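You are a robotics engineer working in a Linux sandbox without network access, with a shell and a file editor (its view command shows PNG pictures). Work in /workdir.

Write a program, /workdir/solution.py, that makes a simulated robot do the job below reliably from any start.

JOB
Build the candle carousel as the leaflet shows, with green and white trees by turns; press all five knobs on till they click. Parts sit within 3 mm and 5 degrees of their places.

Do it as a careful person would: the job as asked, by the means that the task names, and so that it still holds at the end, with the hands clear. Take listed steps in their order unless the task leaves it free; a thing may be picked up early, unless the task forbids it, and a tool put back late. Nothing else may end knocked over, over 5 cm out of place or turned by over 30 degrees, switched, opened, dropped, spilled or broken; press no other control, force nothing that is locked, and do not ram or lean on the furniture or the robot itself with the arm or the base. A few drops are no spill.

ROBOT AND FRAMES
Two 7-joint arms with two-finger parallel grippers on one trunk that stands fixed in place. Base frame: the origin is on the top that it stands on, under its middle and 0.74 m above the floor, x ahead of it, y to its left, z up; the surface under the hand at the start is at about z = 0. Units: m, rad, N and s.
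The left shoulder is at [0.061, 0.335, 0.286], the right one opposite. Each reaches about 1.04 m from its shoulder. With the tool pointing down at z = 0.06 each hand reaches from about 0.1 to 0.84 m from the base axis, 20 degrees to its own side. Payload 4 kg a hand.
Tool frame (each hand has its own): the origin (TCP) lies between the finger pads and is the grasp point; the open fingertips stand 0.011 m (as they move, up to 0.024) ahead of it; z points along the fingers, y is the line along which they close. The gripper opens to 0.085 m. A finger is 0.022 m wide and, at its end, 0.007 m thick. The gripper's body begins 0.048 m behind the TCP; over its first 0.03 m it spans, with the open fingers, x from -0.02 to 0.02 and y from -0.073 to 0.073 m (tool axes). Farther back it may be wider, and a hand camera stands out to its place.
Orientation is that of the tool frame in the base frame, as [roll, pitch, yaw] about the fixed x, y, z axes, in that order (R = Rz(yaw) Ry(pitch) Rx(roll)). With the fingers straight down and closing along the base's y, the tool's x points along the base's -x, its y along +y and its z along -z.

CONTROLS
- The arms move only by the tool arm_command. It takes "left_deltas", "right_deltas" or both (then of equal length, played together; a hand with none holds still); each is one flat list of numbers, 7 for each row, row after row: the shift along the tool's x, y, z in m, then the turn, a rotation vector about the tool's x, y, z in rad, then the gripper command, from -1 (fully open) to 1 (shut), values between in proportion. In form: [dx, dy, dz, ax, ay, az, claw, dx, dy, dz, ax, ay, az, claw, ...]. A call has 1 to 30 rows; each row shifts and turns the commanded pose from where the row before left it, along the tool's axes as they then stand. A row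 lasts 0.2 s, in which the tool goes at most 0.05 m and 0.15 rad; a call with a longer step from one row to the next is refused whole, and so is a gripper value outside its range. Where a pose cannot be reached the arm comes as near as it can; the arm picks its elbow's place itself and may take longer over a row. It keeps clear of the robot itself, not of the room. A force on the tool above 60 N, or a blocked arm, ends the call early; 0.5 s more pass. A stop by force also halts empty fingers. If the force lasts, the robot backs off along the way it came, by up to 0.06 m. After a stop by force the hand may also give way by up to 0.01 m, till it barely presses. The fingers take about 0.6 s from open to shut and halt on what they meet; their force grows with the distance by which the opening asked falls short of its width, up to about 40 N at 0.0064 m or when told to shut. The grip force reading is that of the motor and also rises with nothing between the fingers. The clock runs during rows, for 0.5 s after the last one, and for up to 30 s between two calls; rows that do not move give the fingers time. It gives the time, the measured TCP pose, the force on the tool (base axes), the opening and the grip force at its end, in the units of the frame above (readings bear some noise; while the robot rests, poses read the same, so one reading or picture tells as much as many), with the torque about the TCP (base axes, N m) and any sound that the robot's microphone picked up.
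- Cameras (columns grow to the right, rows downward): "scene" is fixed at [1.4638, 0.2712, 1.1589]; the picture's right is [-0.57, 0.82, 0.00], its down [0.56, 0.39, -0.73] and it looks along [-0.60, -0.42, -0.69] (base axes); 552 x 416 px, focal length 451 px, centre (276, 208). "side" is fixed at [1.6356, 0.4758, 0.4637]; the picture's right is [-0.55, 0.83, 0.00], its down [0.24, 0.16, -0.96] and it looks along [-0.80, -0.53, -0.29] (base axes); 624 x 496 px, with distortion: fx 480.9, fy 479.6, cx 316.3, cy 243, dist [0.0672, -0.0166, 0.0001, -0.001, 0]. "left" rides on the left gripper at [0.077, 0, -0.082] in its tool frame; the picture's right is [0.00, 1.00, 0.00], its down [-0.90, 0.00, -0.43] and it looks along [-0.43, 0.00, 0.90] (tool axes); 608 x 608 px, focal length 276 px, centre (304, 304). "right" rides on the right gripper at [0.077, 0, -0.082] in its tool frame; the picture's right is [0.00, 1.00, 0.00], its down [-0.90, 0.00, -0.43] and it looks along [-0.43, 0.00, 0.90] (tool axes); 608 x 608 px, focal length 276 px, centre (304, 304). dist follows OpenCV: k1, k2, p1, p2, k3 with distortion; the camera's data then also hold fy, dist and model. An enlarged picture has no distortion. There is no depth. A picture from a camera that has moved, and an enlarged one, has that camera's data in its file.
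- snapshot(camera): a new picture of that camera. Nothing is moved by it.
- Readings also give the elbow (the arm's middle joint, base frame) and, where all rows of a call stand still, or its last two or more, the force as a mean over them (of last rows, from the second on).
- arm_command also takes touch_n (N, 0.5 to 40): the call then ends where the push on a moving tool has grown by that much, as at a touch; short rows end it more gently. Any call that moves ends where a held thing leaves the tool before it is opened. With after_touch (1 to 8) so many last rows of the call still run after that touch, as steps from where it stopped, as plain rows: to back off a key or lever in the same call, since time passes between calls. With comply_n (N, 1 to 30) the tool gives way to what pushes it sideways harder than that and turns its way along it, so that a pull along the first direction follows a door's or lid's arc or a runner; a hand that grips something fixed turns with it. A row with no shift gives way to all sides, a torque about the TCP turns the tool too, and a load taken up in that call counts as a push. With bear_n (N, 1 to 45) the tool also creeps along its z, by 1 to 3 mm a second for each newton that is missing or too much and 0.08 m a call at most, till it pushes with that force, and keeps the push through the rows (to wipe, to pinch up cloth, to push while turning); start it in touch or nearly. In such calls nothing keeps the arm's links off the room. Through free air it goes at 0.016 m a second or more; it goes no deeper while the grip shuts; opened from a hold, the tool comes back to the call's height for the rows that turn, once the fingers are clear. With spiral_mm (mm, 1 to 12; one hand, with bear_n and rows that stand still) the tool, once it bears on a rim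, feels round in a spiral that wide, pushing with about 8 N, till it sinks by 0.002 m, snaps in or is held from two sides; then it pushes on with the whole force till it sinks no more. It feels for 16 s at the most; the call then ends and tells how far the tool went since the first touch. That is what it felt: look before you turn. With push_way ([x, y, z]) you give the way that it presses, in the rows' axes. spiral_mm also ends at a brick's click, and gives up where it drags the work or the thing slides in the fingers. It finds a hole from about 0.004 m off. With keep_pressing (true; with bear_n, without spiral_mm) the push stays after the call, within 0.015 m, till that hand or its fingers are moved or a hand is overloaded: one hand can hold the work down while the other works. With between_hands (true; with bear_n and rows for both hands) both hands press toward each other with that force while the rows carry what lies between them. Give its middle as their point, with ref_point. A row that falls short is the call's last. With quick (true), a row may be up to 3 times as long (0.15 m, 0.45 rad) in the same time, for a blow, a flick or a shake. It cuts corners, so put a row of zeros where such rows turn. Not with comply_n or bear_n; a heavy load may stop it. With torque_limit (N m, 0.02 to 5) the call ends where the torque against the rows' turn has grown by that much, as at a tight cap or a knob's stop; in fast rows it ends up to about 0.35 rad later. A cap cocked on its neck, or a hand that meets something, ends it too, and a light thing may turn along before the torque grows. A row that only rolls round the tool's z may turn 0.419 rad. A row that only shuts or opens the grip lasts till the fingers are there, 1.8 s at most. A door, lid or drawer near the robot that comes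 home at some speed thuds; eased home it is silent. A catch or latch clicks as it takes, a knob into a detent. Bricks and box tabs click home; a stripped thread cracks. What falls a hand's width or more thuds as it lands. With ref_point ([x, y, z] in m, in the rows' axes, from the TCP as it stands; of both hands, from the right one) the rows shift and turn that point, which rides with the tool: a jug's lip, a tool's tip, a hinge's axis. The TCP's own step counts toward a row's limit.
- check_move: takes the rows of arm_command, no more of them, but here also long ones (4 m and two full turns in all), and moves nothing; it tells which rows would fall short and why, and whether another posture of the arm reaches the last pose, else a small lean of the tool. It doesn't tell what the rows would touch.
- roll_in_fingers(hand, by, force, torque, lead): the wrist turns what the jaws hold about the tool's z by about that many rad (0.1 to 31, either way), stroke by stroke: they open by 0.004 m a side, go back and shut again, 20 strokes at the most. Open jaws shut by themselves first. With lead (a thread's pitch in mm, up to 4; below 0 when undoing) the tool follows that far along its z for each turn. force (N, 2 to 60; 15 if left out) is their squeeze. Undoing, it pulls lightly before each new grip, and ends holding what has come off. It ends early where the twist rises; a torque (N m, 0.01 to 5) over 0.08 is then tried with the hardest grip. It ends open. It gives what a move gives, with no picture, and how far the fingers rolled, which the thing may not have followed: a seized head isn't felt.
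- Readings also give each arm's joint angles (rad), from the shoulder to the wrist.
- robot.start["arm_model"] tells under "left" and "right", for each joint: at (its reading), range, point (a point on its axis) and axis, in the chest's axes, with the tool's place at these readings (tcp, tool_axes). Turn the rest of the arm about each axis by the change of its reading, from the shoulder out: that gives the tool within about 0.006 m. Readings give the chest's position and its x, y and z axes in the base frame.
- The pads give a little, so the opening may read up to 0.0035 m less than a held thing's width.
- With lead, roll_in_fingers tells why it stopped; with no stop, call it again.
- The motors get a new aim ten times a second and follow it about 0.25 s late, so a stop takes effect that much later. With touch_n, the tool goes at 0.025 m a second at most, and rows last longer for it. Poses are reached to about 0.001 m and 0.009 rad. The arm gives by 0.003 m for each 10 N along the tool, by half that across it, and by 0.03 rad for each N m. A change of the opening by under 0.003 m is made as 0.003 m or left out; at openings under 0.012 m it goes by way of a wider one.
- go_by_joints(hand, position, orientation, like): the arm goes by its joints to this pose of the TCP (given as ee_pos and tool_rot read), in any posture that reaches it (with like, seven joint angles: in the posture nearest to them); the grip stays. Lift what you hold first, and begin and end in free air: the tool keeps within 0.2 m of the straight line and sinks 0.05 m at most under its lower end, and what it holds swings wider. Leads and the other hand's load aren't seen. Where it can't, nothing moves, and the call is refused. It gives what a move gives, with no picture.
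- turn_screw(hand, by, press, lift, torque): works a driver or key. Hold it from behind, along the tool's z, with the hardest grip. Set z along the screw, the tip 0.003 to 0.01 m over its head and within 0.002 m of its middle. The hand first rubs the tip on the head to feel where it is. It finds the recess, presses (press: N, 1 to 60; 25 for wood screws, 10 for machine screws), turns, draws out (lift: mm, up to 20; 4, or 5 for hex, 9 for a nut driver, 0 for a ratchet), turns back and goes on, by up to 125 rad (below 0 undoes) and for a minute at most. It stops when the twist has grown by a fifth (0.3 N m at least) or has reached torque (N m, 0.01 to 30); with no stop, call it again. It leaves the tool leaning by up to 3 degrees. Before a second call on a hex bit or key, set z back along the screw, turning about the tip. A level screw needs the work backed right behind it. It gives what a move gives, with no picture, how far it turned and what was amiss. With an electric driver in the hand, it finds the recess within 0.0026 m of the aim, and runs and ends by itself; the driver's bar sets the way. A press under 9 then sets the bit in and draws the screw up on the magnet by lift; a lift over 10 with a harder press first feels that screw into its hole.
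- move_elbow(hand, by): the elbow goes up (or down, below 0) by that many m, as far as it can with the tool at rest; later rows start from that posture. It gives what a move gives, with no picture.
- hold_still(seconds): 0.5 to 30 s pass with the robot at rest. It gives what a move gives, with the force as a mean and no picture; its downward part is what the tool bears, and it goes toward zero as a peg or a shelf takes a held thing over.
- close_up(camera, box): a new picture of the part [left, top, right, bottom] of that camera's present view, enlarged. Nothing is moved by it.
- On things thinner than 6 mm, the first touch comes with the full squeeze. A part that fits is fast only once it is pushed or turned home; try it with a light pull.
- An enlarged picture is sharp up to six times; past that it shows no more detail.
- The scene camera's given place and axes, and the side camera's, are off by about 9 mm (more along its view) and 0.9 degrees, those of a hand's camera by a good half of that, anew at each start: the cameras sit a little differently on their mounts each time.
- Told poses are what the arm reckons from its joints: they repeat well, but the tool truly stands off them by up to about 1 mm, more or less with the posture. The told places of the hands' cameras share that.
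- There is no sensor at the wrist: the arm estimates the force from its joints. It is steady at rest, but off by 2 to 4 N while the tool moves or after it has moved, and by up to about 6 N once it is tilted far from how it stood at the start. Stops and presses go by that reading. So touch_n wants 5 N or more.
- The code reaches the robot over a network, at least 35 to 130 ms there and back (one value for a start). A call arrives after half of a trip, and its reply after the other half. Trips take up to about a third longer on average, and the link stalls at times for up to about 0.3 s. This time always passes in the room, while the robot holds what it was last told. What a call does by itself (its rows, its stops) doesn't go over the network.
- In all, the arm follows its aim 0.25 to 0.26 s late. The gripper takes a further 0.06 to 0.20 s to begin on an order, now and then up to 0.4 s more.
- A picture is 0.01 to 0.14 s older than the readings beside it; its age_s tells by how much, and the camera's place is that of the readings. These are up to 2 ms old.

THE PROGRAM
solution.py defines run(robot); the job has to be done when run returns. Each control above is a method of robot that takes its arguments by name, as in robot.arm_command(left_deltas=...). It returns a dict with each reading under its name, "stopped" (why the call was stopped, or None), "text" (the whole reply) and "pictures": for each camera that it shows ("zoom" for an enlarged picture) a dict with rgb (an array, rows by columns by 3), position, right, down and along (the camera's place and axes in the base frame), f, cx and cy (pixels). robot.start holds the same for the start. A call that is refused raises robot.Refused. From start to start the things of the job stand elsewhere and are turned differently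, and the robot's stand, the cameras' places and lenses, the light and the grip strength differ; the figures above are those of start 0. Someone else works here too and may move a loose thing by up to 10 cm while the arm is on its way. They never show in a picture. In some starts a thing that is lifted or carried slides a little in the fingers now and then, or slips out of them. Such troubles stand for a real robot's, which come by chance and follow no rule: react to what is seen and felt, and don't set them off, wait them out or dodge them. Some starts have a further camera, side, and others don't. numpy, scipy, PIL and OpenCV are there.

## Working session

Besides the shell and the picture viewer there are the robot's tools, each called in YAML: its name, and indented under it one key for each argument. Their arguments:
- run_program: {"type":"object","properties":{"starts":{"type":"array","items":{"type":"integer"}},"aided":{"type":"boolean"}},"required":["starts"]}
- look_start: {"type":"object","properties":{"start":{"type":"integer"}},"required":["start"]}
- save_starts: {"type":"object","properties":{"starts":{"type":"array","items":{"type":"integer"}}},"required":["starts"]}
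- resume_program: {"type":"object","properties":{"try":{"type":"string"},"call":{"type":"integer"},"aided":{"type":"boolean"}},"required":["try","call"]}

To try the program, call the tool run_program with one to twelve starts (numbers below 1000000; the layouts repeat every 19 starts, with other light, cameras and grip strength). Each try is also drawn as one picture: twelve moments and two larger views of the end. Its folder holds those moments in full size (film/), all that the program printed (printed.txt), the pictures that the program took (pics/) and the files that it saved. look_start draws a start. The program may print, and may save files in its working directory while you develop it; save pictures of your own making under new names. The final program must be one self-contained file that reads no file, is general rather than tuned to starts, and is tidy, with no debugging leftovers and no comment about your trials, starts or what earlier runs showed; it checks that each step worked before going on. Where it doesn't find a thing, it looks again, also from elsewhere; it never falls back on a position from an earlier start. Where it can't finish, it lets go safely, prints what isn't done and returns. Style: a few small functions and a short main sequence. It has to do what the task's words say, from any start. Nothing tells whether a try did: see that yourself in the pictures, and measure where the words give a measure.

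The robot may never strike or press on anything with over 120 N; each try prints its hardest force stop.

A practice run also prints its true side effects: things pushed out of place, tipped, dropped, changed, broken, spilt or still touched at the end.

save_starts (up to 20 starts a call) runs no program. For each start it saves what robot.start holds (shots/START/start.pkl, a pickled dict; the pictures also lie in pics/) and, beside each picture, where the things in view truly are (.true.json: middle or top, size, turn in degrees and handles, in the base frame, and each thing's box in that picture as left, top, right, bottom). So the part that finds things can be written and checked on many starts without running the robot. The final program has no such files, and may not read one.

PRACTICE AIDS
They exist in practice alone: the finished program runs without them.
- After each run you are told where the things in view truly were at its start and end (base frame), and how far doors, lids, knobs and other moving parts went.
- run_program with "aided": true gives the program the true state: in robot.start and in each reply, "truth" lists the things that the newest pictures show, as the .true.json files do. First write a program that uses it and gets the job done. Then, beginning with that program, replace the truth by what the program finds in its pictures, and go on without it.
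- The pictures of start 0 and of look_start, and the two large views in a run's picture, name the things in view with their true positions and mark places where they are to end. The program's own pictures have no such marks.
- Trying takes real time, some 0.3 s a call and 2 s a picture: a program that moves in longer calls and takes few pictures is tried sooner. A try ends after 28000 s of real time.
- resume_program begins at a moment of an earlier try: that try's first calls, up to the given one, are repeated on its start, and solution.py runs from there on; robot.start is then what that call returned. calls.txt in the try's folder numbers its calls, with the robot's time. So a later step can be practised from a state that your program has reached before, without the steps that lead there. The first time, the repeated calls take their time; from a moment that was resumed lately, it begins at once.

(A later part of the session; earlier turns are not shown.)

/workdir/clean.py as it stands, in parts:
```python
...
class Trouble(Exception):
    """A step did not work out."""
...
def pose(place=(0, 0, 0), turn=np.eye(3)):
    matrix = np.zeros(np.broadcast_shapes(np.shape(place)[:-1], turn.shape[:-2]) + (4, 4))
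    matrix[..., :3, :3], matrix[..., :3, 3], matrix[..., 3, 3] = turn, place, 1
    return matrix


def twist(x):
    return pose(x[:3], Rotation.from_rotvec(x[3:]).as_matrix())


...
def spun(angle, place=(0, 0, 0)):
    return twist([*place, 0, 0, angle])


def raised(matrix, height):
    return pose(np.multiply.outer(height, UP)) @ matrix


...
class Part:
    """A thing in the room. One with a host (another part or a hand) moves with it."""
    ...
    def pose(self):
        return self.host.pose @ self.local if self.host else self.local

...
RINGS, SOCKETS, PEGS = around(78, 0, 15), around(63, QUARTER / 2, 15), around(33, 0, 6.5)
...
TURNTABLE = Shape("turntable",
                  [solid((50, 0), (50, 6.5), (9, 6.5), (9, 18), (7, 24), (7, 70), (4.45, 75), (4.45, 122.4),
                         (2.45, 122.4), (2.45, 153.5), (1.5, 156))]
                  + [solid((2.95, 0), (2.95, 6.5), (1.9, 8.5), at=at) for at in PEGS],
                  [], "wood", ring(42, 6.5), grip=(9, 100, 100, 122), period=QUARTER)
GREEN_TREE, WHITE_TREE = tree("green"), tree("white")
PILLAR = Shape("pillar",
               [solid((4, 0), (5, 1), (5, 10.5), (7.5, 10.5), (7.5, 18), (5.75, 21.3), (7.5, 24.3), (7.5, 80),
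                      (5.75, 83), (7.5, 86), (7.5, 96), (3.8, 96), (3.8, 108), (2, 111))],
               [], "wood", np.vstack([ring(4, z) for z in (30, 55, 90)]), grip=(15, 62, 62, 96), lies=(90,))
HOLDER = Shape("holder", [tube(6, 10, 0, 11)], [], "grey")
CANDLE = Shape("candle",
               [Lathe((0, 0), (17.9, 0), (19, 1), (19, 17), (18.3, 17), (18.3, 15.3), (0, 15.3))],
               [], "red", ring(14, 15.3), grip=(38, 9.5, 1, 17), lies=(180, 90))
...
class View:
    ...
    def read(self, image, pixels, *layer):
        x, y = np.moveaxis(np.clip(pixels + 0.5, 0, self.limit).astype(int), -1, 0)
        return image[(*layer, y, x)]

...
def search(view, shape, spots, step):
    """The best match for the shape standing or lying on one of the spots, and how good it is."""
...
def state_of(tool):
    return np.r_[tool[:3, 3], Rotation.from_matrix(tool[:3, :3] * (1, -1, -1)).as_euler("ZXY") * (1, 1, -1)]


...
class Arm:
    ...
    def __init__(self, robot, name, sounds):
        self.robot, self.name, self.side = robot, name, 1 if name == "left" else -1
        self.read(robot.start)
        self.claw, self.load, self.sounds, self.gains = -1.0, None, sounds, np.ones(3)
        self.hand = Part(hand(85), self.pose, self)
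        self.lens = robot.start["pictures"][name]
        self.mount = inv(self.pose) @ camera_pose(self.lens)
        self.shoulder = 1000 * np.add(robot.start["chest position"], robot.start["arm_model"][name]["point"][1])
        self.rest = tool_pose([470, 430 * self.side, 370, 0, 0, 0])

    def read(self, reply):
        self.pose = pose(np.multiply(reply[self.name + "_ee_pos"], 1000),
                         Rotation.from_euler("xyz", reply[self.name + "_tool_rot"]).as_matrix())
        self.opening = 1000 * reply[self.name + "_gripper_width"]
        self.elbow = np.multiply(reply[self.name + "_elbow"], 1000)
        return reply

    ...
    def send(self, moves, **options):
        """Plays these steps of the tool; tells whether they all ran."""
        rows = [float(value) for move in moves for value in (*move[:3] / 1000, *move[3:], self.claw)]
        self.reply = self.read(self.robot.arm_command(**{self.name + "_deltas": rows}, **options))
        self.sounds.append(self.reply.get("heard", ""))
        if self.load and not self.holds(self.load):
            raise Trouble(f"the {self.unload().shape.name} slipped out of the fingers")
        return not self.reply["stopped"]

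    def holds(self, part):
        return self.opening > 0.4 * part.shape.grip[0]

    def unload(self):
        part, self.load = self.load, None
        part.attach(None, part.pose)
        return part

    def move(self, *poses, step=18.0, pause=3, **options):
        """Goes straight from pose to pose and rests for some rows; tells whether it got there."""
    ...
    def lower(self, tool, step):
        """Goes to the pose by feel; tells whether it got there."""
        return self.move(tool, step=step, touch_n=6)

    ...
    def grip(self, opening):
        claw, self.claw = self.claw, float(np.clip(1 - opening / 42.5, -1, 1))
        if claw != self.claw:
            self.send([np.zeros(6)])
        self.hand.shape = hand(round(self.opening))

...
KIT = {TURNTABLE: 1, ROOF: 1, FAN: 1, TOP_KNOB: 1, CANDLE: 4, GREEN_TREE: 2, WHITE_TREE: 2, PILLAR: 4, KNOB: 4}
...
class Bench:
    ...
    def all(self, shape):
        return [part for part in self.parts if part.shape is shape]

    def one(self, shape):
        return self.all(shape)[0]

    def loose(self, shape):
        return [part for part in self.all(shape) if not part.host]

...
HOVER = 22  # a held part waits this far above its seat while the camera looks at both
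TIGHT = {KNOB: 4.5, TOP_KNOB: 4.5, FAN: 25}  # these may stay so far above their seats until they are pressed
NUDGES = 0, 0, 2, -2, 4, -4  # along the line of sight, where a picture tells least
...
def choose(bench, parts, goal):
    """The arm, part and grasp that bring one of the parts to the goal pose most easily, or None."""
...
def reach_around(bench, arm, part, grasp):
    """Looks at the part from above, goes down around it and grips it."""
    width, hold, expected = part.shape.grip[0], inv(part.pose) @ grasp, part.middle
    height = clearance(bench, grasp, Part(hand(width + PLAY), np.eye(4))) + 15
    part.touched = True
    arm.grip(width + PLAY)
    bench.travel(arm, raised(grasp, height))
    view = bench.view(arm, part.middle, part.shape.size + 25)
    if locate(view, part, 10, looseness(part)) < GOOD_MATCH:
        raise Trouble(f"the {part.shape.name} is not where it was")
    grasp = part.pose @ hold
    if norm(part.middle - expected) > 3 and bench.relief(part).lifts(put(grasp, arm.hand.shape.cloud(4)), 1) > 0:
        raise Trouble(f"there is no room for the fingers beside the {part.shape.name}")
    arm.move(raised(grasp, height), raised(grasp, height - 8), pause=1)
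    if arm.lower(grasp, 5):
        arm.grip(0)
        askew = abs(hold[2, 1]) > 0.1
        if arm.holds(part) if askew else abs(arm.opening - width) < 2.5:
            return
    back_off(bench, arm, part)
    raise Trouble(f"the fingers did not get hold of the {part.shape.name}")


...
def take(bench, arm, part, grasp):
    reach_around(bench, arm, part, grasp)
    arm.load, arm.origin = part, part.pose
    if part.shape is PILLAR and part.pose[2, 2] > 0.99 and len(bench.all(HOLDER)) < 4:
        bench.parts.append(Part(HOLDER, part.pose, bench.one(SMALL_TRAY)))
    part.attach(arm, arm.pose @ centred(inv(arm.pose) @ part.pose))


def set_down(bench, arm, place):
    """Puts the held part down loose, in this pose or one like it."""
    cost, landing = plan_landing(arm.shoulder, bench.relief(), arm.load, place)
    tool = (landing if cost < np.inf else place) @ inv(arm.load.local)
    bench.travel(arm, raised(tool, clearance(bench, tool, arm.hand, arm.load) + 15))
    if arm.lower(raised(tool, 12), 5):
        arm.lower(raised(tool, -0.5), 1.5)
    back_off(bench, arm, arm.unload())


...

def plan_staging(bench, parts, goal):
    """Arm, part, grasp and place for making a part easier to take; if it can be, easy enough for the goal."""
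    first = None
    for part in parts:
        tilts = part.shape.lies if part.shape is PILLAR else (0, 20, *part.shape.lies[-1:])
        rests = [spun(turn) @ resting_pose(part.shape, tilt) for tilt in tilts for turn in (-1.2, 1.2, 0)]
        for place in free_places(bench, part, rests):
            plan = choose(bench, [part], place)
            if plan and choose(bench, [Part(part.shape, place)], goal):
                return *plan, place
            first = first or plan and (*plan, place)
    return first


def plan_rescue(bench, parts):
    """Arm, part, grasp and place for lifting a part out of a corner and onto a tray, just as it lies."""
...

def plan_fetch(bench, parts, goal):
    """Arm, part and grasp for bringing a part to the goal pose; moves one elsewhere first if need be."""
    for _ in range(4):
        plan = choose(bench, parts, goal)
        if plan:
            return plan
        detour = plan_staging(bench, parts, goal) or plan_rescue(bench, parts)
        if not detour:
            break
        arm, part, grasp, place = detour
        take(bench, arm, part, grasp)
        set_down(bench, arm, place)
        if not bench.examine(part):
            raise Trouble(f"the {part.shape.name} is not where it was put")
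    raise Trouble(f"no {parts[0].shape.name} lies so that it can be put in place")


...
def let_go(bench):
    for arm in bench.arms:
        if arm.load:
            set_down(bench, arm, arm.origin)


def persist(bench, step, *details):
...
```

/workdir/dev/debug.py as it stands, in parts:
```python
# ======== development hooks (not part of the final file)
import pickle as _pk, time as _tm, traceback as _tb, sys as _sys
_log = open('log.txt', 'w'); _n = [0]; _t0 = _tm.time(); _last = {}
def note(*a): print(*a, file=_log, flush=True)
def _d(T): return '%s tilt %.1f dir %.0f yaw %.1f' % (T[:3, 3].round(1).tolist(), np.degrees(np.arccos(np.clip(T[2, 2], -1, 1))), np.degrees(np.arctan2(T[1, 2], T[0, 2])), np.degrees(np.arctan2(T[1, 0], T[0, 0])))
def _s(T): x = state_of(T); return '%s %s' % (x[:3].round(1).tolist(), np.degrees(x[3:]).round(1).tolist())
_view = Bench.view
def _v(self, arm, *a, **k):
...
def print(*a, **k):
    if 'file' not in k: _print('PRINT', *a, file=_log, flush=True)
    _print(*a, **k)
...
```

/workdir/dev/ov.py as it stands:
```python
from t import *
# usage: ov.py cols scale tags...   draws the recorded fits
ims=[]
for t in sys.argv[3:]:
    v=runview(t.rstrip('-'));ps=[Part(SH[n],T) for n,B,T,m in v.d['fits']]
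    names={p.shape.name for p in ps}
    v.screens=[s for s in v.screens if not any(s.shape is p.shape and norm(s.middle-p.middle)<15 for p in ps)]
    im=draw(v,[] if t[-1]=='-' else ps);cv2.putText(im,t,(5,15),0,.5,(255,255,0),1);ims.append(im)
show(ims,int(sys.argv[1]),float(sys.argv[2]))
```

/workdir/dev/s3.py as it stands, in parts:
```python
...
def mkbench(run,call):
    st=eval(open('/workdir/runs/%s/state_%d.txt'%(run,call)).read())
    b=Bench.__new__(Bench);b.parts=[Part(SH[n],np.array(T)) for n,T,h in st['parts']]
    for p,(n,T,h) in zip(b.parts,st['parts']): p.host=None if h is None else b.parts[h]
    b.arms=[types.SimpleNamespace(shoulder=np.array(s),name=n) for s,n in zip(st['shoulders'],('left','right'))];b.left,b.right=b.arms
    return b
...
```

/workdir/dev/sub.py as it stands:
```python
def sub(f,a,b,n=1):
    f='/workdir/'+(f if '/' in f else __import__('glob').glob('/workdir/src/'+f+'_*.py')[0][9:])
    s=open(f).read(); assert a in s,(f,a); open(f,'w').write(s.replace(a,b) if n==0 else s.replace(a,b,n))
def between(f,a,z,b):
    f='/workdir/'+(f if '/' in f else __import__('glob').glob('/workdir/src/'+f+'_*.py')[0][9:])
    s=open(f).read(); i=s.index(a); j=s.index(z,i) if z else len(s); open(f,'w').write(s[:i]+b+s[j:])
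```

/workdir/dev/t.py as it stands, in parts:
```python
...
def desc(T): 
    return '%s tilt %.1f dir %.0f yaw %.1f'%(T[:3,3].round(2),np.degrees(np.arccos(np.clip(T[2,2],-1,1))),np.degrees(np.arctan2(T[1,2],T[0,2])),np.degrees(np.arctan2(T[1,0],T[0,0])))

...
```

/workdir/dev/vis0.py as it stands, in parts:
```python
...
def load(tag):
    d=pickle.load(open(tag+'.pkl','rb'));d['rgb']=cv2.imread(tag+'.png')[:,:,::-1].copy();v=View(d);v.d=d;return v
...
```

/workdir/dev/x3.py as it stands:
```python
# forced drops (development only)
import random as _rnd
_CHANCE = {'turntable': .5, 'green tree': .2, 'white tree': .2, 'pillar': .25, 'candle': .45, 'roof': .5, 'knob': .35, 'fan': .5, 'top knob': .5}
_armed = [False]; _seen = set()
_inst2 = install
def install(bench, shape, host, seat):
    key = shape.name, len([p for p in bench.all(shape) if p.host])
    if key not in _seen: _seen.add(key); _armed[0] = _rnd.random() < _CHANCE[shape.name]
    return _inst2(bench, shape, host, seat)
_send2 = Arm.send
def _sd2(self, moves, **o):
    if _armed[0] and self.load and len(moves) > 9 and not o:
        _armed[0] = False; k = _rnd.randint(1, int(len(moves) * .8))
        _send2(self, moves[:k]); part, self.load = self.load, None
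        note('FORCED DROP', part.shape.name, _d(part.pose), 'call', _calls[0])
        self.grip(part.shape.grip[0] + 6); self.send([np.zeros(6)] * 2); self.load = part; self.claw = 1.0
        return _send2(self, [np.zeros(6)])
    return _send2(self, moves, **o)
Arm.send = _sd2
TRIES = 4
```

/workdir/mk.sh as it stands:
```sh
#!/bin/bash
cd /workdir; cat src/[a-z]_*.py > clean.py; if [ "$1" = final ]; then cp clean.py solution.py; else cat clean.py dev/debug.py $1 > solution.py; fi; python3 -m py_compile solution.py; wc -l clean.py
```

```bash
cd /workdir; L=runs/034_start49/log.txt; sed -n "612,628p;645,668p" $L | sed -E "s/ q \[[^]]*\]//; s/ tint [0-9.]*//; s/ ez [0-9]*//; s/ by <genexpr>//; s/; cmd.*//" | cut -c1-190; cd dev; python3 ov.py 4 0.6 034.49/v074 034.49/v075 034.49/v076 034.49/v077
```

```text
  r t851 3  [563.5, -23.2, 164.7] [1.6, 0.3, -1.3] err [-0.7, -0.8, 0.2] F [-0.4, -1.1, 1.0] w 25.2  
  r t856 23  [540.6, -354.8, 154.4] [45.1, 0.1, 5.3] err [0.1, 0.2, 0.5] F [-0.4, -0.5, 0.3] w 25.2  
  r t857 4  [540.8, -354.9, 140.4] [45.1, 0.1, 4.8] err [0.3, 0.1, -0.8] F [-1.2, 0.2, 2.3] w 25.2  
v074 right by reach_around zoom 2.5 real 1314 MB 428
    locate v074 pillar m 0.58 [539.7, -355.5, 6.0] tilt 0.0 dir 126 yaw -0.0 moved [-0.2, 0.2, 0.0] TRUE err [-0.3, -0.5, -1.5] tilt 0 yaw 0.0
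  r t859 3  [540.5, -354.9, 133.9] [45.1, -0.4, 4.8] err [0.2, -0.1, 0.7] F [0.4, 0.1, 1.2] w 25.2  
  r t862 13 {'touch_n': 6} [540.7, -355.2, 88.4] [44.8, -0.0, 5.1] err [0.4, -0.4, -0.5] F [-1.3, -0.5, 3.0] w 25.2  
  r t863 1  [540.8, -355.2, 88.5] [44.8, -0.0, 5.1] err [0.1, 0.0, 0.1] F [-1.2, -0.4, 3.0] w 14.9   by grip
  r t864 3  [540.5, -354.9, 128.4] [44.8, -0.0, 5.1] err [-0.3, 0.3, -0.1] F [-1.3, 0.0, -1.4] w 14.9  
  r t869 22  [620.1, -172.8, 128.1] [14.1, -0.0, 5.1] err [-0.3, -0.3, -0.4] F [-1.3, -2.5, 0.3] w 14.9  
FORCED DROP pillar [619.2, -173.1, 45.6] tilt 0.0 dir 97 yaw -30.7 call 431
  r t871 1  [620.0, -172.6, 128.5] [13.6, 0.1, 5.2] err [-0.1, 0.2, 0.4] F [-1.4, -2.3, 0.6] w 21.1   by grip
  r t872 2  [620.0, -172.6, 128.6] [13.6, 0.1, 5.2] err [0.0, 0.0, 0.1] F [-1.5, -2.4, 0.6] w 21.1   by _sd2
  r t873 1  [620.0, -172.6, 128.6] [13.6, 0.1, 5.2] err [0.0, 0.0, 0.0] F [-1.4, -2.3, 0.5] w 7.2  
  r t875 5  [621.6, -128.0, 130.4] [10.4, -0.1, 5.0] err [-0.5, -0.8, -0.7] F [-0.7, -3.6, 0.2] w 7.2  
  r t876 1  [622.6, -127.2, 135.3] [10.4, 0.1, 5.3] err [1.0, 0.8, 0.8] F [-0.2, -2.4, -1.0] w 7.2  
  r t880 19  [652.1, -19.1, 150.4] [1.1, 0.1, 4.9] err [-0.9, 0.7, 0.0] F [-1.3, -0.3, 1.7] w 7.2  
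    refit v077 base m 0.53 [606.5, 23.7, -0.0] tilt 0.1 dir -136 yaw 1.6 moved [0.2, 0.1, -0.0] TRUE err [0.4, -0.4, -0.0] tilt 0 yaw 92.0
v078 right by sight zoom 1.3 real 1423 MB 428
    held v078 pillar m 0.24 [652.6, -19.4, 47.7] tilt 0.4 dir -86 yaw -43.7 moved [-0.1, 0.1, -0.0] TRUE err [2.7, -0.7, 30.2] tilt 2 yaw -44.0
    refit v078 base m 0.60 [606.4, 23.6, -0.0] tilt 0.1 dir -137 yaw 1.6 moved [-0.0, -0.0, -0.0] TRUE err [0.4, -0.4, -0.0] tilt 0 yaw 92.0
  r t893 3  [651.9, -17.9, 137.3] [1.6, -0.4, 6.1] err [2.9, 0.4, 13.8] F [-4.9, -2.0, 23.9] w 7.2  
  r t894 2  [653.1, -17.6, 137.5] [1.4, -0.4, 6.1] err [4.1, 0.7, 17.0] F [-5.4, -4.5, 41.0] w 7.2  
  r t895 24 {'touch_n': 6} [652.2, -18.0, 137.4] [1.6, -0.3, 6.1] err [3.2, 0.3, 31.0] F [-3.6, -1.5, 3.2] w 7.2 stopped in row 4 (right hand): touch
  r t897 4  [649.7, -18.4, 138.7] [1.6, -0.4, 5.4] err [0.7, -0.1, -0.8] F [-0.5, -2.6, -0.5] w 7.2  
  r t898 2  [650.1, -18.5, 158.7] [1.6, -0.3, 5.4] err [0.4, -0.1, 1.1] F [-0.7, -0.9, -3.6] w 7.2  
  r t899 1  [648.4, -17.9, 156.2] [2.0, -0.7, 5.0] err [-0.6, 0.4, -1.4] F [0.9, -2.2, 1.3] w 7.2  
  r t900 4  [648.7, -18.6, 140.1] [2.0, -0.7, 5.0] err [-0.3, -0.3, 0.6] F [1.7, -1.1, 0.6] w 7.2  
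v079 right by sight zoom 3.0 real 1463 MB 428
    held v079 pillar m 0.17 [651.6, -19.2, 35.3] tilt 0.5 dir -77 yaw -43.4 moved [-0.2, 1.0, -15.1] TRUE err [1.7, -0.7, 15.8] tilt 2 yaw -43.0
    refit v079 base m 0.55 [606.5, 23.6, -0.0] tilt 0.1 dir -140 yaw 1.6 moved [0.0, -0.0, 0.0] TRUE err [0.5, -0.4, -0.0] tilt 0 yaw 92.0
v080 right by sight zoom 1.4 real 1465 MB 428
    held v080 pillar m 0.29 [651.7, -19.2, 19.3] tilt 0.5 dir -84 yaw -43.4 moved [0.1, 0.0, -16.0] TRUE err [1.8, -0.7, -0.2] tilt 2 yaw -43.0
    refit v080 base m 0.61 [606.4, 23.6, -0.0] tilt 0.1 dir -141 yaw 1.6 moved [-0.1, -0.0, -0.0] TRUE err [0.4, -0.5, -0.0] tilt 0 yaw 92.0
  r t902 4  [647.0, -18.2, 154.3] [2.0, -0.7, 5.0] err [0.0, -0.0, -0.4] F [2.4, 1.7, 2.3] w 7.2  
  r t903 2  [647.1, -18.1, 151.5] [2.0, -1.4, 5.0] err [0.1, 0.1, -0.2] F [1.9, 0.9, 3.6] w 7.2  
  r t906 13 {'touch_n': 6} [647.6, -17.8, 138.2] [2.0, -1.4, 5.0] err [0.6, 0.4, 0.6] F [2.1, -0.3, 2.2] w 7.2  
  r t907 1  [647.5, -18.3, 137.5] [2.0, -1.0, 5.4] err [-0.1, -0.5, -0.7] F [0.8, -1.0, 2.2] w 25.2   by grip
  r t909 4  [647.8, -18.7, 152.9] [2.0, -1.0, 5.4] err [0.3, -0.4, 0.4] F [0.4, 0.0, 0.7] w 25.2  
v081 right by confirm zoom 2.5 real 1490 MB 428
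    refit v081 base m 0.57 [606.5, 23.8, -0.0] tilt 0.1 dir -144 yaw 1.7 moved [0.1, 0.3, 0.0] TRUE err [0.5, -0.2, -0.0] tilt 0 yaw 92.0
```

View /workdir/pics/m.png

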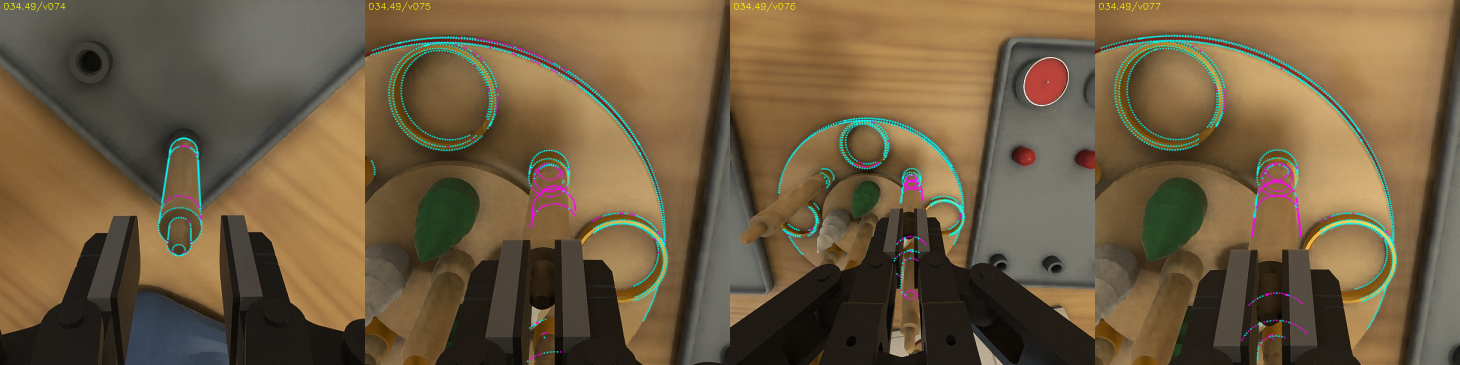

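```bash
cd /workdir; python3 - <<'E'
import re,glob
for f in sorted(glob.glob('runs/034_start*/log.txt')):
    L=open(f).read().split('\n')
    for i,l in enumerate(L):
        if 'FORCED' in l and not any('SLIP' in x for x in L[i:i+5]):
            h=[x for x in L[i:i+30] if ' held ' in x][:1]
            print(f[9:16], l[12:50], 'w', re.findall(r' w ([\d.]+)',' '.join(L[i-1:i+5])), h and re.findall(r'm [\d.]+|moved \[[^]]*\]|TRUE err \[[^]]*\]',h[0]))
# how much does the opening vary in ordinary carrying?
import collections
D=collections.defaultdict(list)
for f in sorted(glob.glob('runs/026_start*/log.txt')+glob.glob('runs/029_start*/log.txt')+glob.glob('runs/034_start*/log.txt')):
    name=None;w0=None;prev=None
    for l in open(f):
        m=re.search(r'locate v\d+ (.*?) m ',l)
        if m: name=m.group(1);w0=None;state=0;continue
        if 'FORCED' in l or 'SLIP' in l or 'PRINT' in l: name=None
        m=re.search(r' w ([\d.]+)',l)
        if not(name and m): continue
        w=float(m.group(1))
        if 'by grip' in l:
            if w0 is None: w0=lo=w
            else: D[name].append((round(w0-lo,1),w0,f[5:17]));name=None
        elif w0 is not None: lo=min(lo,w)
for k,v in D.items(): print(k,len(v),sorted(v)[-3:])
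E
```

```text
start46 white tree [615.6, -163.1, 22.6] tilt  w ['23.1', '30.4', '30.4', '19.1', '19.1'] ['m 0.45', 'moved [0.1, -0.6, -16.3]', 'TRUE err [0.1, -0.2, 0.4]']
start46 pillar [540.7, -213.9, 56.3] tilt 0.2  w ['14.9', '21.1', '21.1', '7.6', '7.6'] ['m 0.26', 'moved [0.7, 0.1, -19.9]', 'TRUE err [-1.1, -0.9, 17.4]']
start47 turntable [555.7, 166.6, 50.7] tilt 0. w ['8.8', '14.4', '14.4', '4.8', '4.8'] ['m 0.19', 'moved [-0.4, 1.0, -19.6]', 'TRUE err [0.6, -0.2, 16.2]']
start48 turntable [505.3, 167.3, 51.1] tilt 0. w ['9.0', '14.8', '14.8', '4.7', '4.7'] ['m 0.17', 'moved [-4.2, 1.5, -0.1]', 'TRUE err [20.8, -2.6, 34.2]']
start49 pillar [619.2, -173.1, 45.6] tilt 0.0  w ['14.9', '21.1', '21.1', '7.2', '7.2'] ['m 0.20', 'moved [0.5, -2.6, 0.0]', 'TRUE err [1.1, -2.8, 39.4]']
start50 turntable [485.2, 117.3, 55.3] tilt 0. w ['8.8', '14.8', '14.8', '4.8', '4.8'] ['m 0.29', 'moved [1.5, 0.3, -20.4]', 'TRUE err [-2.5, 0.8, 7.2]']
start51 turntable [564.5, 174.2, 45.9] tilt 0. w ['8.8', '14.8', '14.8', '4.8', '4.8'] ['m 0.09', 'moved [0.2, 1.2, -0.0]', 'TRUE err [-32.9, -32.5, 20.3]']
turntable 28 [(0.0, 8.9, '034_start49/'), (0.0, 9.0, '034_start48/'), (0.0, 9.0, '034_start48/')]
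white tree 27 [(0.0, 24.2, '034_start48/'), (0.2, 23.9, '029_start40/'), (0.2, 23.9, '029_start44/')]
green tree 31 [(0.0, 24.1, '034_start51/'), (0.0, 24.1, '034_start51/'), (0.2, 23.9, '029_start40/')]
pillar 54 [(0.0, 14.9, '034_start49/'), (0.0, 14.9, '034_start49/'), (0.0, 14.9, '034_start49/')]
candle 53 [(0.0, 38.2, '029_start45/'), (0.0, 38.2, '029_start45/'), (0.3, 37.5, '029_start42/')]
roof 13 [(0.0, 26.0, '034_start51/'), (0.0, 26.1, '034_start48/'), (0.4, 25.2, '029_start41/')]
knob 52 [(0.0, 18.1, '034_start50/'), (0.0, 18.2, '034_start46/'), (0.4, 18.0, '029_start45/')]
fan 11 [(0.5, 26.0, '029_start44/'), (0.8, 25.6, '034_start50/'), (0.8, 25.6, '034_start51/')]
top knob 12 [(0.0, 17.7, '029_start42/'), (0.0, 17.7, '029_start44/'), (0.0, 17.9, '034_start51/')]
```

```bash
cd /workdir; grep -h -o " w [-0-9.]*" runs/034_start4[67]/log.txt | sort | uniq -c | awk '$3<4' | tr '\n' ';'; echo; PYTHONPATH=dev python3 - <<'E'
from sub import *
sub('e','''        if self.load and not self.holds(self.load):
            raise Trouble(f"the {self.unload().shape.name} slipped out of the fingers")
        return not self.reply["stopped"]

    def holds(self, part):
        return self.opening > 0.4 * part.shape.grip[0]
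''','''        if self.load:
            self.check_hold()
        return not self.reply["stopped"]

    def check_hold(self):
        """Fingers that have closed further have lost their load, or hold it by a thinner end."""
        if self.opening < 2:
            raise Trouble(f"the {self.unload().shape.name} slipped out of the fingers")
        if self.opening < self.span - 3:
            self.span = self.opening
            raise Trouble(f"the {self.load.shape.name} slid down in the fingers")
''')
sub('e','''        self.claw, self.load, self.sounds, self.gains = -1.0, None, sounds, np.ones(3)
''','''        self.claw, self.sounds, self.gains = -1.0, sounds, np.ones(3)
        self.load = self.origin = self.span = None  # what is held, where it lay and how wide it felt
''')
sub('g','''        if arm.holds(part) if askew else abs(arm.opening - width) < 2.5:
''','''        if arm.opening > 0.4 * width if askew else abs(arm.opening - width) < 2.5:
''')
sub('g','''    arm.load, arm.origin = part, part.pose
''','''    arm.load, arm.origin, arm.span = part, part.pose, min(arm.opening, part.shape.grip[0])
''')
sub('g','''TIGHT = {''','''SAG = 45  # a part that has slid in the fingers may hang this much lower than is thought
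TIGHT = {''')
sub('g','''arm.hand, arm.load) + 15))
    if arm.lower(raised(tool, 12), 5):
''','''arm.hand, arm.load) + SAG))
    if arm.lower(raised(tool, 12), 3):
''')
sub('g','''        if arm.load:
            set_down(bench, arm, arm.origin)
''','''        if arm.load:
            arm.move(raised(arm.pose, SAG))
            set_down(bench, arm, arm.origin)
''')
E
grep -n "holds(" src/[e-g]*.py; sed -e "s/^_CHANCE = .*/_CHANCE = {'turntable': 1, 'green tree': .5, 'white tree': .5, 'pillar': .6, 'candle': 0, 'roof': 0, 'knob': 0, 'fan': 0, 'top knob': 0}/; s/^TRIES = 4//" dev/x3.py > dev/x6.py; cat >> dev/x6.py <<'E'
_inst3 = install
def install(bench, shape, host, seat):
    if shape is CANDLE: raise bench.left.robot.Refused('test ends here')
    return _inst3(bench, shape, host, seat)
E
./mk.sh dev/x6.py; awk 'length>120' src/*.py
```

```text
    121  w 0.0;
1480 clean.py
```

run_program:
  starts: [48,49,51]
  aided: true

```text
start 48: the program ran to its end; ended at 2051 s after 920 calls; force stops 0; side effects: none; picture: runs/035_start48/film.png
truly, at the start (base frame, m): carousel base middle [0.539, 0.0, 0.017], turned 89.0 degrees; carousel turntable middle [0.495, 0.223, 0.084], turned 0.0 degrees; wooden tree middle [0.557, -0.355, 0.033], turned 0.0 degrees; carousel pillar middle [0.49, -0.355, 0.063], turned 0.0 degrees; carousel candle middle [0.69, -0.355, 0.015], turned 0.0 degrees; wooden tree middle [0.58, -0.187, 0.033], turned -179.0 degrees; carousel pillar middle [0.49, -0.288, 0.063], turned 0.0 degrees; carousel candle middle [0.69, -0.288, 0.015], turned 0.0 degrees; wooden tree middle [0.555, -0.251, 0.033], turned -90.0 degrees; carousel pillar middle [0.49, -0.222, 0.063], turned 0.0 degrees; carousel candle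 middle [0.69, -0.222, 0.015], turned 0.0 degrees; wooden tree middle [0.579, -0.143, 0.033], turned 44.0 degrees; carousel pillar middle [0.49, -0.155, 0.063], turned 0.0 degrees; carousel candle middle [0.69, -0.155, 0.015], turned 0.0 degrees; carousel roof middle [0.504, 0.377, 0.016], turned 90.0 degrees; carousel fan middle [0.64, 0.26, 0.018], turned 0.0 degrees
truly, at the end (base frame, m): carousel base middle [0.539, 0.0, 0.017], turned 89.0 degrees; carousel turntable middle [0.539, 0.0, 0.097], turned -179.0 degrees; wooden tree middle [0.54, -0.033, 0.053], turned -102.0 degrees; carousel pillar middle [0.583, -0.045, 0.073], turned -36.0 degrees; carousel candle middle [0.689, -0.355, 0.015], turned 0.0 degrees; wooden tree middle [0.571, 0.001, 0.053], turned 169.0 degrees; carousel pillar middle [0.494, -0.044, 0.073], turned 86.0 degrees; carousel candle middle [0.69, -0.288, 0.015], turned 0.0 degrees; wooden tree middle [0.539, 0.033, 0.053], turned 43.0 degrees; carousel pillar middle [0.495, 0.045, 0.073], turned 0.0 degrees; carousel candle middle [0.69, -0.222, 0.015], turned 0.0 degrees; wooden tree middle [0.506, -0.001, 0.053], turned -83.0 degrees; carousel pillar middle [0.584, 0.044, 0.073], turned -87.0 degrees; carousel candle middle [0.69, -0.155, 0.015], turned 0.0 degrees; carousel roof middle [0.504, 0.377, 0.016], turned 90.0 degrees; carousel fan middle [0.64, 0.26, 0.018], turned 0.0 degrees
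the turntable slid down in the fingers
the white tree slipped out of the fingers
the green tree slipped out of the fingers
the green tree slid down in the fingers
the white tree is not where it was put
the pillar slipped out of the fingers
the pillar slid down in the fingers
the pillar slipped out of the fingers
stopped, as test ends here
not done: 1 x roof
not done: 1 x fan
not done: 1 x top knob
not done: 4 x candle
not done: 4 x knob

start 49: the program ran to its end; ended at 1632 s after 711 calls; force stops 0; side effects: none; picture: runs/035_start49/film.png
truly, at the start (base frame, m): carousel base middle [0.606, 0.023, 0.017], turned 92.0 degrees; carousel turntable middle [0.545, 0.223, 0.084], turned 0.0 degrees; wooden tree middle [0.607, -0.355, 0.033], turned 0.0 degrees; carousel pillar middle [0.54, -0.355, 0.063], turned 0.0 degrees; carousel candle middle [0.74, -0.355, 0.015], turned 0.0 degrees; wooden tree middle [0.607, -0.222, 0.033], turned 0.0 degrees; carousel pillar middle [0.54, -0.288, 0.063], turned 0.0 degrees; carousel candle middle [0.74, -0.288, 0.015], turned 0.0 degrees; wooden tree middle [0.607, -0.288, 0.033], turned 0.0 degrees; carousel pillar middle [0.54, -0.222, 0.063], turned 0.0 degrees; carousel candle middle [0.74, -0.222, 0.015], turned 0.0 degrees; wooden tree middle [0.622, -0.138, 0.033], turned -131.0 degrees; carousel pillar middle [0.54, -0.155, 0.063], turned 0.0 degrees; carousel candle middle [0.74, -0.155, 0.015], turned 0.0 degrees; carousel roof middle [0.554, 0.377, 0.016], turned 90.0 degrees; carousel fan middle [0.69, 0.26, 0.018], turned 0.0 degrees
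truly, at the end (base frame, m): carousel base middle [0.606, 0.023, 0.017], turned 92.0 degrees; carousel turntable middle [0.606, 0.023, 0.097], turned 1.0 degrees; wooden tree middle [0.522, -0.174, 0.016], turned 0.0 degrees; carousel pillar middle [0.54, -0.355, 0.063], turned 0.0 degrees; carousel candle middle [0.74, -0.355, 0.015], turned 0.0 degrees; wooden tree middle [0.607, -0.011, 0.053], turned -128.0 degrees; carousel pillar middle [0.54, -0.288, 0.063], turned 0.0 degrees; carousel candle middle [0.74, -0.288, 0.015], turned 0.0 degrees; wooden tree middle [0.639, 0.024, 0.053], turned -24.0 degrees; carousel pillar middle [0.54, -0.222, 0.063], turned 0.0 degrees; carousel candle middle [0.74, -0.222, 0.015], turned 0.0 degrees; wooden tree middle [0.605, 0.056, 0.053], turned 50.0 degrees; carousel pillar middle [0.54, -0.155, 0.063], turned 1.0 degrees; carousel candle middle [0.74, -0.155, 0.015], turned 0.0 degrees; carousel roof middle [0.554, 0.377, 0.016], turned 90.0 degrees; carousel fan middle [0.69, 0.26, 0.018], turned 0.0 degrees
the turntable slipped out of the fingers
the green tree slipped out of the fingers
the white tree slipped out of the fingers
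the green tree slipped out of the fingers
no green tree lies so that it can be put in place
no green tree lies so that it can be put in place
no green tree lies so that it can be put in place
no green tree lies so that it can be put in place
no green tree lies so that it can be put in place
stopped, as a step went amiss 6 times
not done: 1 x roof
not done: 1 x fan
not done: 1 x top knob
not done: 4 x candle
not done: 1 x green tree
not done: 4 x pillar
not done: 4 x knob

start 51: the program ran to its end; ended at 1277 s after 618 calls; force stops 0; side effects: none; picture: runs/035_start51/film.png
truly, at the start (base frame, m): carousel base middle [0.601, -0.025, 0.017], turned 91.0 degrees; carousel turntable middle [0.545, 0.173, 0.084], turned 0.0 degrees; wooden tree middle [0.591, -0.405, 0.033], turned 0.0 degrees; carousel pillar middle [0.524, -0.404, 0.063], turned 0.0 degrees; carousel candle middle [0.724, -0.406, 0.015], turned 0.0 degrees; wooden tree middle [0.593, -0.293, 0.033], turned -53.0 degrees; carousel pillar middle [0.525, -0.338, 0.063], turned 0.0 degrees; carousel candle middle [0.725, -0.339, 0.015], turned 0.0 degrees; wooden tree middle [0.591, -0.338, 0.033], turned 0.0 degrees; carousel pillar middle [0.525, -0.271, 0.063], turned 0.0 degrees; carousel candle middle [0.725, -0.272, 0.015], turned 0.0 degrees; wooden tree middle [0.612, -0.187, 0.033], turned -168.0 degrees; carousel pillar middle [0.526, -0.204, 0.063], turned 0.0 degrees; carousel candle middle [0.726, -0.206, 0.015], turned 0.0 degrees; carousel roof middle [0.554, 0.327, 0.016], turned 90.0 degrees; carousel fan middle [0.69, 0.21, 0.018], turned 0.0 degrees
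truly, at the end (base frame, m): carousel base middle [0.601, -0.025, 0.017], turned 91.0 degrees; carousel turntable middle [0.602, -0.025, 0.097], turned -179.0 degrees; wooden tree middle [0.634, -0.025, 0.053], turned -45.0 degrees; carousel pillar middle [0.647, -0.069, 0.073], turned 16.0 degrees; carousel candle middle [0.724, -0.406, 0.015], turned 0.0 degrees; wooden tree middle [0.603, -0.058, 0.053], turned -141.0 degrees; carousel pillar middle [0.558, -0.07, 0.073], turned -103.0 degrees; carousel candle middle [0.725, -0.339, 0.015], turned 0.0 degrees; wooden tree middle [0.569, -0.026, 0.053], turned -10.0 degrees; carousel pillar middle [0.556, 0.019, 0.073], turned 163.0 degrees; carousel candle middle [0.725, -0.272, 0.015], turned 0.0 degrees; wooden tree middle [0.601, 0.007, 0.053], turned 13.0 degrees; carousel pillar middle [0.645, 0.02, 0.073], turned -28.0 degrees; carousel candle middle [0.725, -0.206, 0.015], turned 0.0 degrees; carousel roof middle [0.554, 0.327, 0.016], turned 90.0 degrees; carousel fan middle [0.69, 0.21, 0.018], turned 0.0 degrees
the turntable slid down in the fingers
the green tree slipped out of the fingers
the pillar slipped out of the fingers
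the pillar slipped out of the fingers
stopped, as test ends here
not done: 1 x roof
not done: 1 x fan
not done: 1 x top knob
not done: 4 x candle
not done: 4 x knob
```

```bash
cd /workdir; L=runs/035_start49/log.txt; grep -n "FORCED\|PRINT" $L | cut -c1-110 | sed -n 7,11p; grep -n "POSE" $L | tail -1 | cut -c1-170; grep "CHOOSE" $L | tail -40 | grep -v "None" | tail -3 | cut -c1-200; grep "RESCUE" $L | tail -1; v=$(grep "POSE" $L | tail -1 | grep -o "v[0-9][0-9][0-9]"); echo $v; n=$((10#${v#v})); cd dev; python3 ov.py 4 0.6 035.49/v$(printf %03d $((n-3))) 035.49/v$(printf %03d $((n-2))) 035.49/v$(printf %03d $((n-1))) 035.49/$v; cat s3.py | head -30; ls s1*.py
```

```text
741:FORCED DROP green tree [521.5, -128.5, 132.0] tilt 0.3 dir 70 yaw 73.5 call 515
745:PRINT the green tree slipped out of the fingers
842:PRINT no green tree lies so that it can be put in place
938:PRINT no green tree lies so that it can be put in place
1018:PRINT no green tree lies so that it can be put in place
896:    POSE 5s v099 top knob m 0.57 tint 1.00 [637.3, 398.5, 18.4] tilt 112.0 dir -36 yaw 143.9 moved [1.2, -1.6, 3.4] 
CHOOSE RESCUE None 0.6s
v099
# feasibility of lying parts
from t import *
import sol,types
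def mkbench(run,call):
    st=eval(open('/workdir/runs/%s/state_%d.txt'%(run,call)).read())
    b=Bench.__new__(Bench);b.parts=[Part(SH[n],np.array(T)) for n,T,h in st['parts']]
    for p,(n,T,h) in zip(b.parts,st['parts']): p.host=None if h is None else b.parts[h]
    b.arms=[types.SimpleNamespace(shoulder=np.array(s),name=n) for s,n in zip(st['shoulders'],('left','right'))];b.left,b.right=b.arms
    return b
if __name__=='__main__':
  rng=np.random.default_rng(1)
  calls=sorted(int(f.split('_')[-1][:-4]) for f in glob.glob('/workdir/runs/019_start8/state_*'))
  for idx,shape in ((19,TOP_KNOB),(14,KNOB),(1,GREEN_TREE),(5,PILLAR),(9,CANDLE)):
    if len(sys.argv)>1 and shape.name not in sys.argv[1:]: continue
    done=mkbench('019_start8',calls[idx]);b=mkbench('019_start8',calls[idx-1])
    new=[p for p in done.parts if p.host and p.shape in KIT and not any(q.host and q.shape is p.shape and norm(q.middle-p.middle)<30 for q in b.parts)][0]
    shape=new.shape;goal=new.pose;part=b.loose(shape)[0];home=part.middle;res=[]
    for k in range(12):
        b.parts.remove(part);R=b.relief()
        while True:
            rest=spun(k*np.pi/6)@resting_poses(shape,(shape.lies or (90,))[-1],5)[0]
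            c=home+(goal[:3,3]-home)*rng.uniform(0,.6)+rng.normal(0,40,3);c[2]=0;P=pose(c)@rest
            l=R.lifts(put(P,shape.cloud(4)),0,4)
            if l[1]<6.5 and l[1]-l[0]<.5: break
        part.pose=raised(P,l[0]);b.parts.append(part);t0=time.time()
        r=''
        for _ in range(4):
            if part.pose[2,2]>.7 or shape is PILLAR:
                pl=choose(b,[part],goal)
                if pl: r+='D%d'%np.degrees(state_of(pl[2])[5]);break
s1.py
s10.py
s11.py
s12.py
s13.py
s14.py
s15.py
s16.py
s17.py
s18.py
```

View /workdir/pics/m.png

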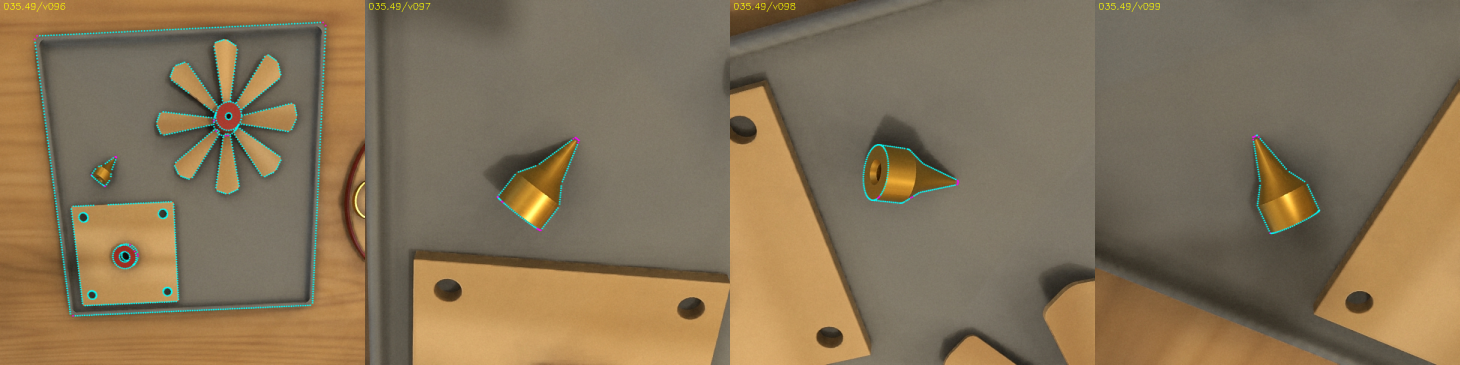

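```bash
cd /workdir; L=runs/035_start49/log.txt; grep "POSE.*green\|search.*green" $L | tail -4 | cut -c1-170; v=$(grep "POSE.*green" $L | tail -1 | grep -o "v[0-9][0-9][0-9]"); n=$((10#${v#v})); cd dev; python3 ov.py 4 0.6 035.49/v$(printf %03d $((n-3))) 035.49/v$(printf %03d $((n-2))) 035.49/v$(printf %03d $((n-1))) 035.49/$v; ls ../runs/035_start49 | grep state; cat s17.py | head -20
```

```text
    search 0.8s v100 green tree m 0.55 tint 1.00 [517.9, -150.6, 20.1] tilt 100.0 dir -80 yaw 99.6 moved [0.0, 0.0, 0.0] TRUE err [0.2, -2.3, -0.5] tilt 109 yaw 0.0
    search 0.7s v105 green tree m 0.56 tint 1.00 [517.6, -150.2, 20.1] tilt 100.0 dir -81 yaw 99.5 moved [0.0, 0.0, 0.0] TRUE err [-0.1, -1.9, -0.5] tilt 109 yaw 0.0
    search 0.8s v110 green tree m 0.53 tint 1.00 [517.0, -149.8, 20.1] tilt 100.0 dir -80 yaw 99.5 moved [0.0, 0.0, 0.0] TRUE err [-0.6, -1.6, -0.5] tilt 109 yaw 0.0
    search 0.8s v115 green tree m 0.53 tint 1.00 [517.7, -150.1, 20.1] tilt 100.0 dir -80 yaw 99.5 moved [0.0, 0.0, 0.0] TRUE err [-0.0, -1.8, -0.5] tilt 109 yaw 0.0
state_193.txt
state_312.txt
state_330.txt
state_501.txt
from s3 import *
for run,shape,P in (('029_start40',KNOB,([720.5,-56.4,9],90,-157)),('029_start41',KNOB,([638.2,-16,9.9],96.8,-117)),('029_start43',PILLAR,([649.9,-103.1,23.1],75.5,101))):
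    calls=sorted(int(f.split('_')[-1][:-4]) for f in glob.glob('/workdir/runs/%s/state_*'%run));print(calls[-3:])
    b=mkbench(run,calls[-1]);part=b.loose(shape)[0];part.pose=spun(np.radians(P[2]),P[0])@twist([0,0,0,0,np.radians(P[1]),0]);t0=time.time()
    r=plan_rescue(b,[part]);print(run,r and (r[0].name,r[2][:3,3],np.degrees(state_of(r[2])[3:]),desc(r[3]),plan_pinch(r[0].shoulder,b.relief(part),part)[0]),time.time()-t0)
```

View /workdir/pics/m.png

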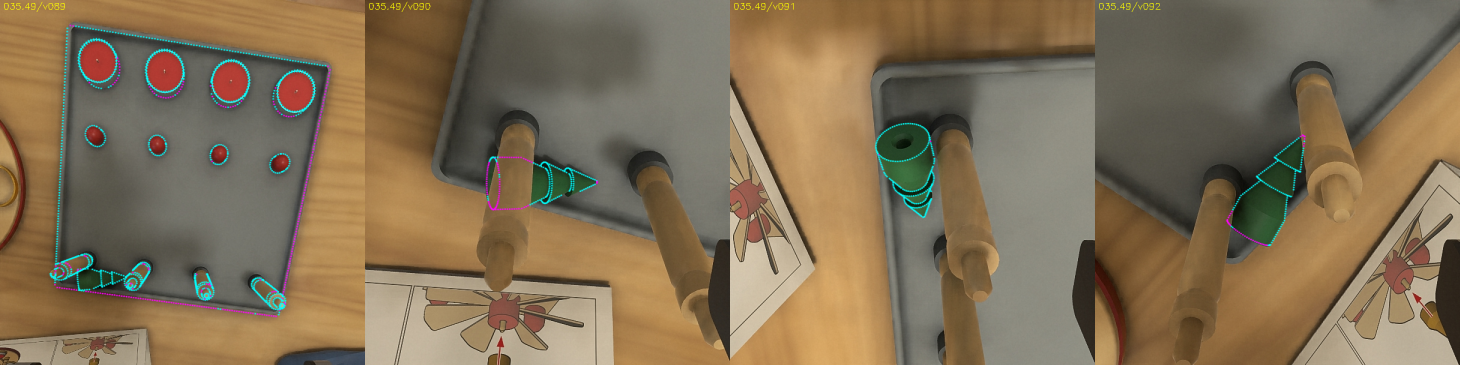

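```bash
cd /workdir; PYTHONPATH=dev python3 - <<'E'
from sub import *
sub('g','''def plan_fetch(bench, parts, goal):
    """Arm, part and grasp for bringing a part to the goal pose; moves one elsewhere first if need be."""
    for _ in range(4):
''','''def plan_clearing(bench, part):
    """Arm, part, grasp and place for moving the nearest loose neighbour of a part out of the way."""
    gaps = [(norm((other.middle - part.middle)[:2]), other) for shape in KIT for other in bench.loose(shape)]
    return plan_staging(bench, [other for gap, other in sorted(gaps, key=merit) if 0 < gap < 70])


def plan_fetch(bench, parts, goal):
    """Arm, part and grasp for bringing a part to the goal pose; moves parts elsewhere first if need be."""
    for _ in range(5):
''')
sub('g','''or plan_rescue(bench, parts)
''','''or plan_rescue(bench, parts) or plan_clearing(bench, parts[0])
''')
sub('g','''def plan_staging(bench, parts, goal):
''','''def plan_staging(bench, parts, goal=None):
''')
sub('g','''            if plan and choose(bench, [Part(part.shape, place)], goal):
''','''            if plan and (goal is None or choose(bench, [Part(part.shape, place)], goal)):
''')
E
./mk.sh; awk 'length>120' src/*.py; cat > dev/s19.py <<'E'
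from s3 import *
b=mkbench('035_start49',501);part=b.loose(GREEN_TREE)[0];part.pose=spun(np.radians(-80),[517.7,-150.1,20.1])@twist([0,0,0,0,np.radians(100),0])
tt=b.one(TURNTABLE);goal=tt.pose@pose([p for p in PEGS if not any(q.host is tt and norm(q.local[:3,3]-p)<5 for q in b.parts)][0])
for k in range(6):
    t0=time.time();pl=choose(b,[part],goal)
    if pl: print('direct',pl[0].name,np.degrees(state_of(pl[2])[3:]));break
    for f in (lambda:plan_staging(b,[part],goal),lambda:plan_rescue(b,[part]),lambda:plan_clearing(b,part)):
        d=f()
        if d: break
        print('  no')
    if not d: break
    print(d[0].name,d[1].shape.name,desc(d[1].pose),'grasp',np.degrees(state_of(d[2])[3:]).round(),'->',desc(d[3]),'%.0fs'%(time.time()-t0))
    if d[1].shape is PILLAR and d[1].pose[2,2]>.99: b.parts.append(Part(HOLDER,d[1].pose))
    d[1].pose=d[3]
E
cd dev; python3 s19.py
```

```text
1486 clean.py
  no
right green tree [ 517.7 -150.1   20.1] tilt 100.0 dir -80 yaw 100.0 grasp [85.  0. -0.] -> [ 582.33 -206.56   20.12] tilt 100.0 dir -80 yaw 100.0 22s
  no
right green tree [ 582.33 -206.56   20.12] tilt 100.0 dir -80 yaw 100.0 grasp [-80.   0.  -0.] -> [ 616.33 -200.56   20.13] tilt 100.0 dir -80 yaw 100.0 23s
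direct right [100.   0.  65.]
```

```bash
cd /workdir/dev; python3 - <<'E'
s=open('s19.py').read()
s=s.replace("for k in range(6):","""import pickle
info=pickle.load(open('/workdir/runs/035_start49/v115.pkl','rb'))
for n,B,T,m in info['fits']:
    if n in ('pillar','small tray'):
        q=min(b.all(SH[n]),key=lambda q:norm(q.pose[:3,3]-T[:3,3]));q.pose=T
for k in range(6):""",1)
open('s19.py','w').write(s)
E
python3 s19.py
```

```text
  no
  no
left pillar [ 540.35 -155.31    5.99] tilt 0.0 dir 40 yaw -0.0 grasp [-120.   -0.   55.] -> [ 589.12 -259.94   13.49] tilt 90.0 dir 69 yaw 68.8 41s
left green tree [ 517.7 -150.1   20.1] tilt 100.0 dir -80 yaw 100.0 grasp [-80.   0.   5.] -> [570.57 271.29  20.18] tilt 100.0 dir -69 yaw 111.2 29s
left green tree [570.57 271.29  20.18] tilt 100.0 dir -69 yaw 111.2 grasp [-69.   0. -35.] -> [554.02 266.96   6.04] tilt 0.0 dir 0 yaw -68.8 4s
direct left [-68.75  -0.   -20.  ]
```

```bash
cd /workdir; cat rs.sh; cat > dev/x7.py <<'E'
_inst3 = install
def install(bench, shape, host, seat):
    if shape is CANDLE: raise bench.left.robot.Refused('test ends here')
    return _inst3(bench, shape, host, seat)
_swing3 = swing
def swing(bench, *a): pass
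E
./rs.sh 035_start49 501 dev/x7.py; sed -n 515,522p runs/035_start49/calls.txt | tr '\n' ';'; grep "DONE" runs/035_start49/log.txt | cut -c1-40 | tr '\n' ';'
```

```text
#!/bin/bash
# rs.sh RUNDIR CALL [extra]
cd /workdir; (echo -n "_STATE = "; cat runs/$1/state_$2.txt; echo; echo "_calls[0] = $2"; [ -n "$3" ] && cat $3) > dev/extra.py; ./mk.sh dev/extra.py
1486 clean.py
515 1097.6 s arm_command;516 1098.6 s arm_command;517 1099.5 s arm_command;518 1100.7 s arm_command;519 1102.2 s arm_command;520 1107.0 s arm_command;521 1108.4 s arm_command;522 1109.3 s arm_command;DONE turntable call 193 TRUE err [-0.3, ;DONE green tree call 312 TRUE err [1.3, ;DONE white tree call 330 TRUE err [0.6, ;DONE white tree call 501 TRUE err [0.9, ;
```

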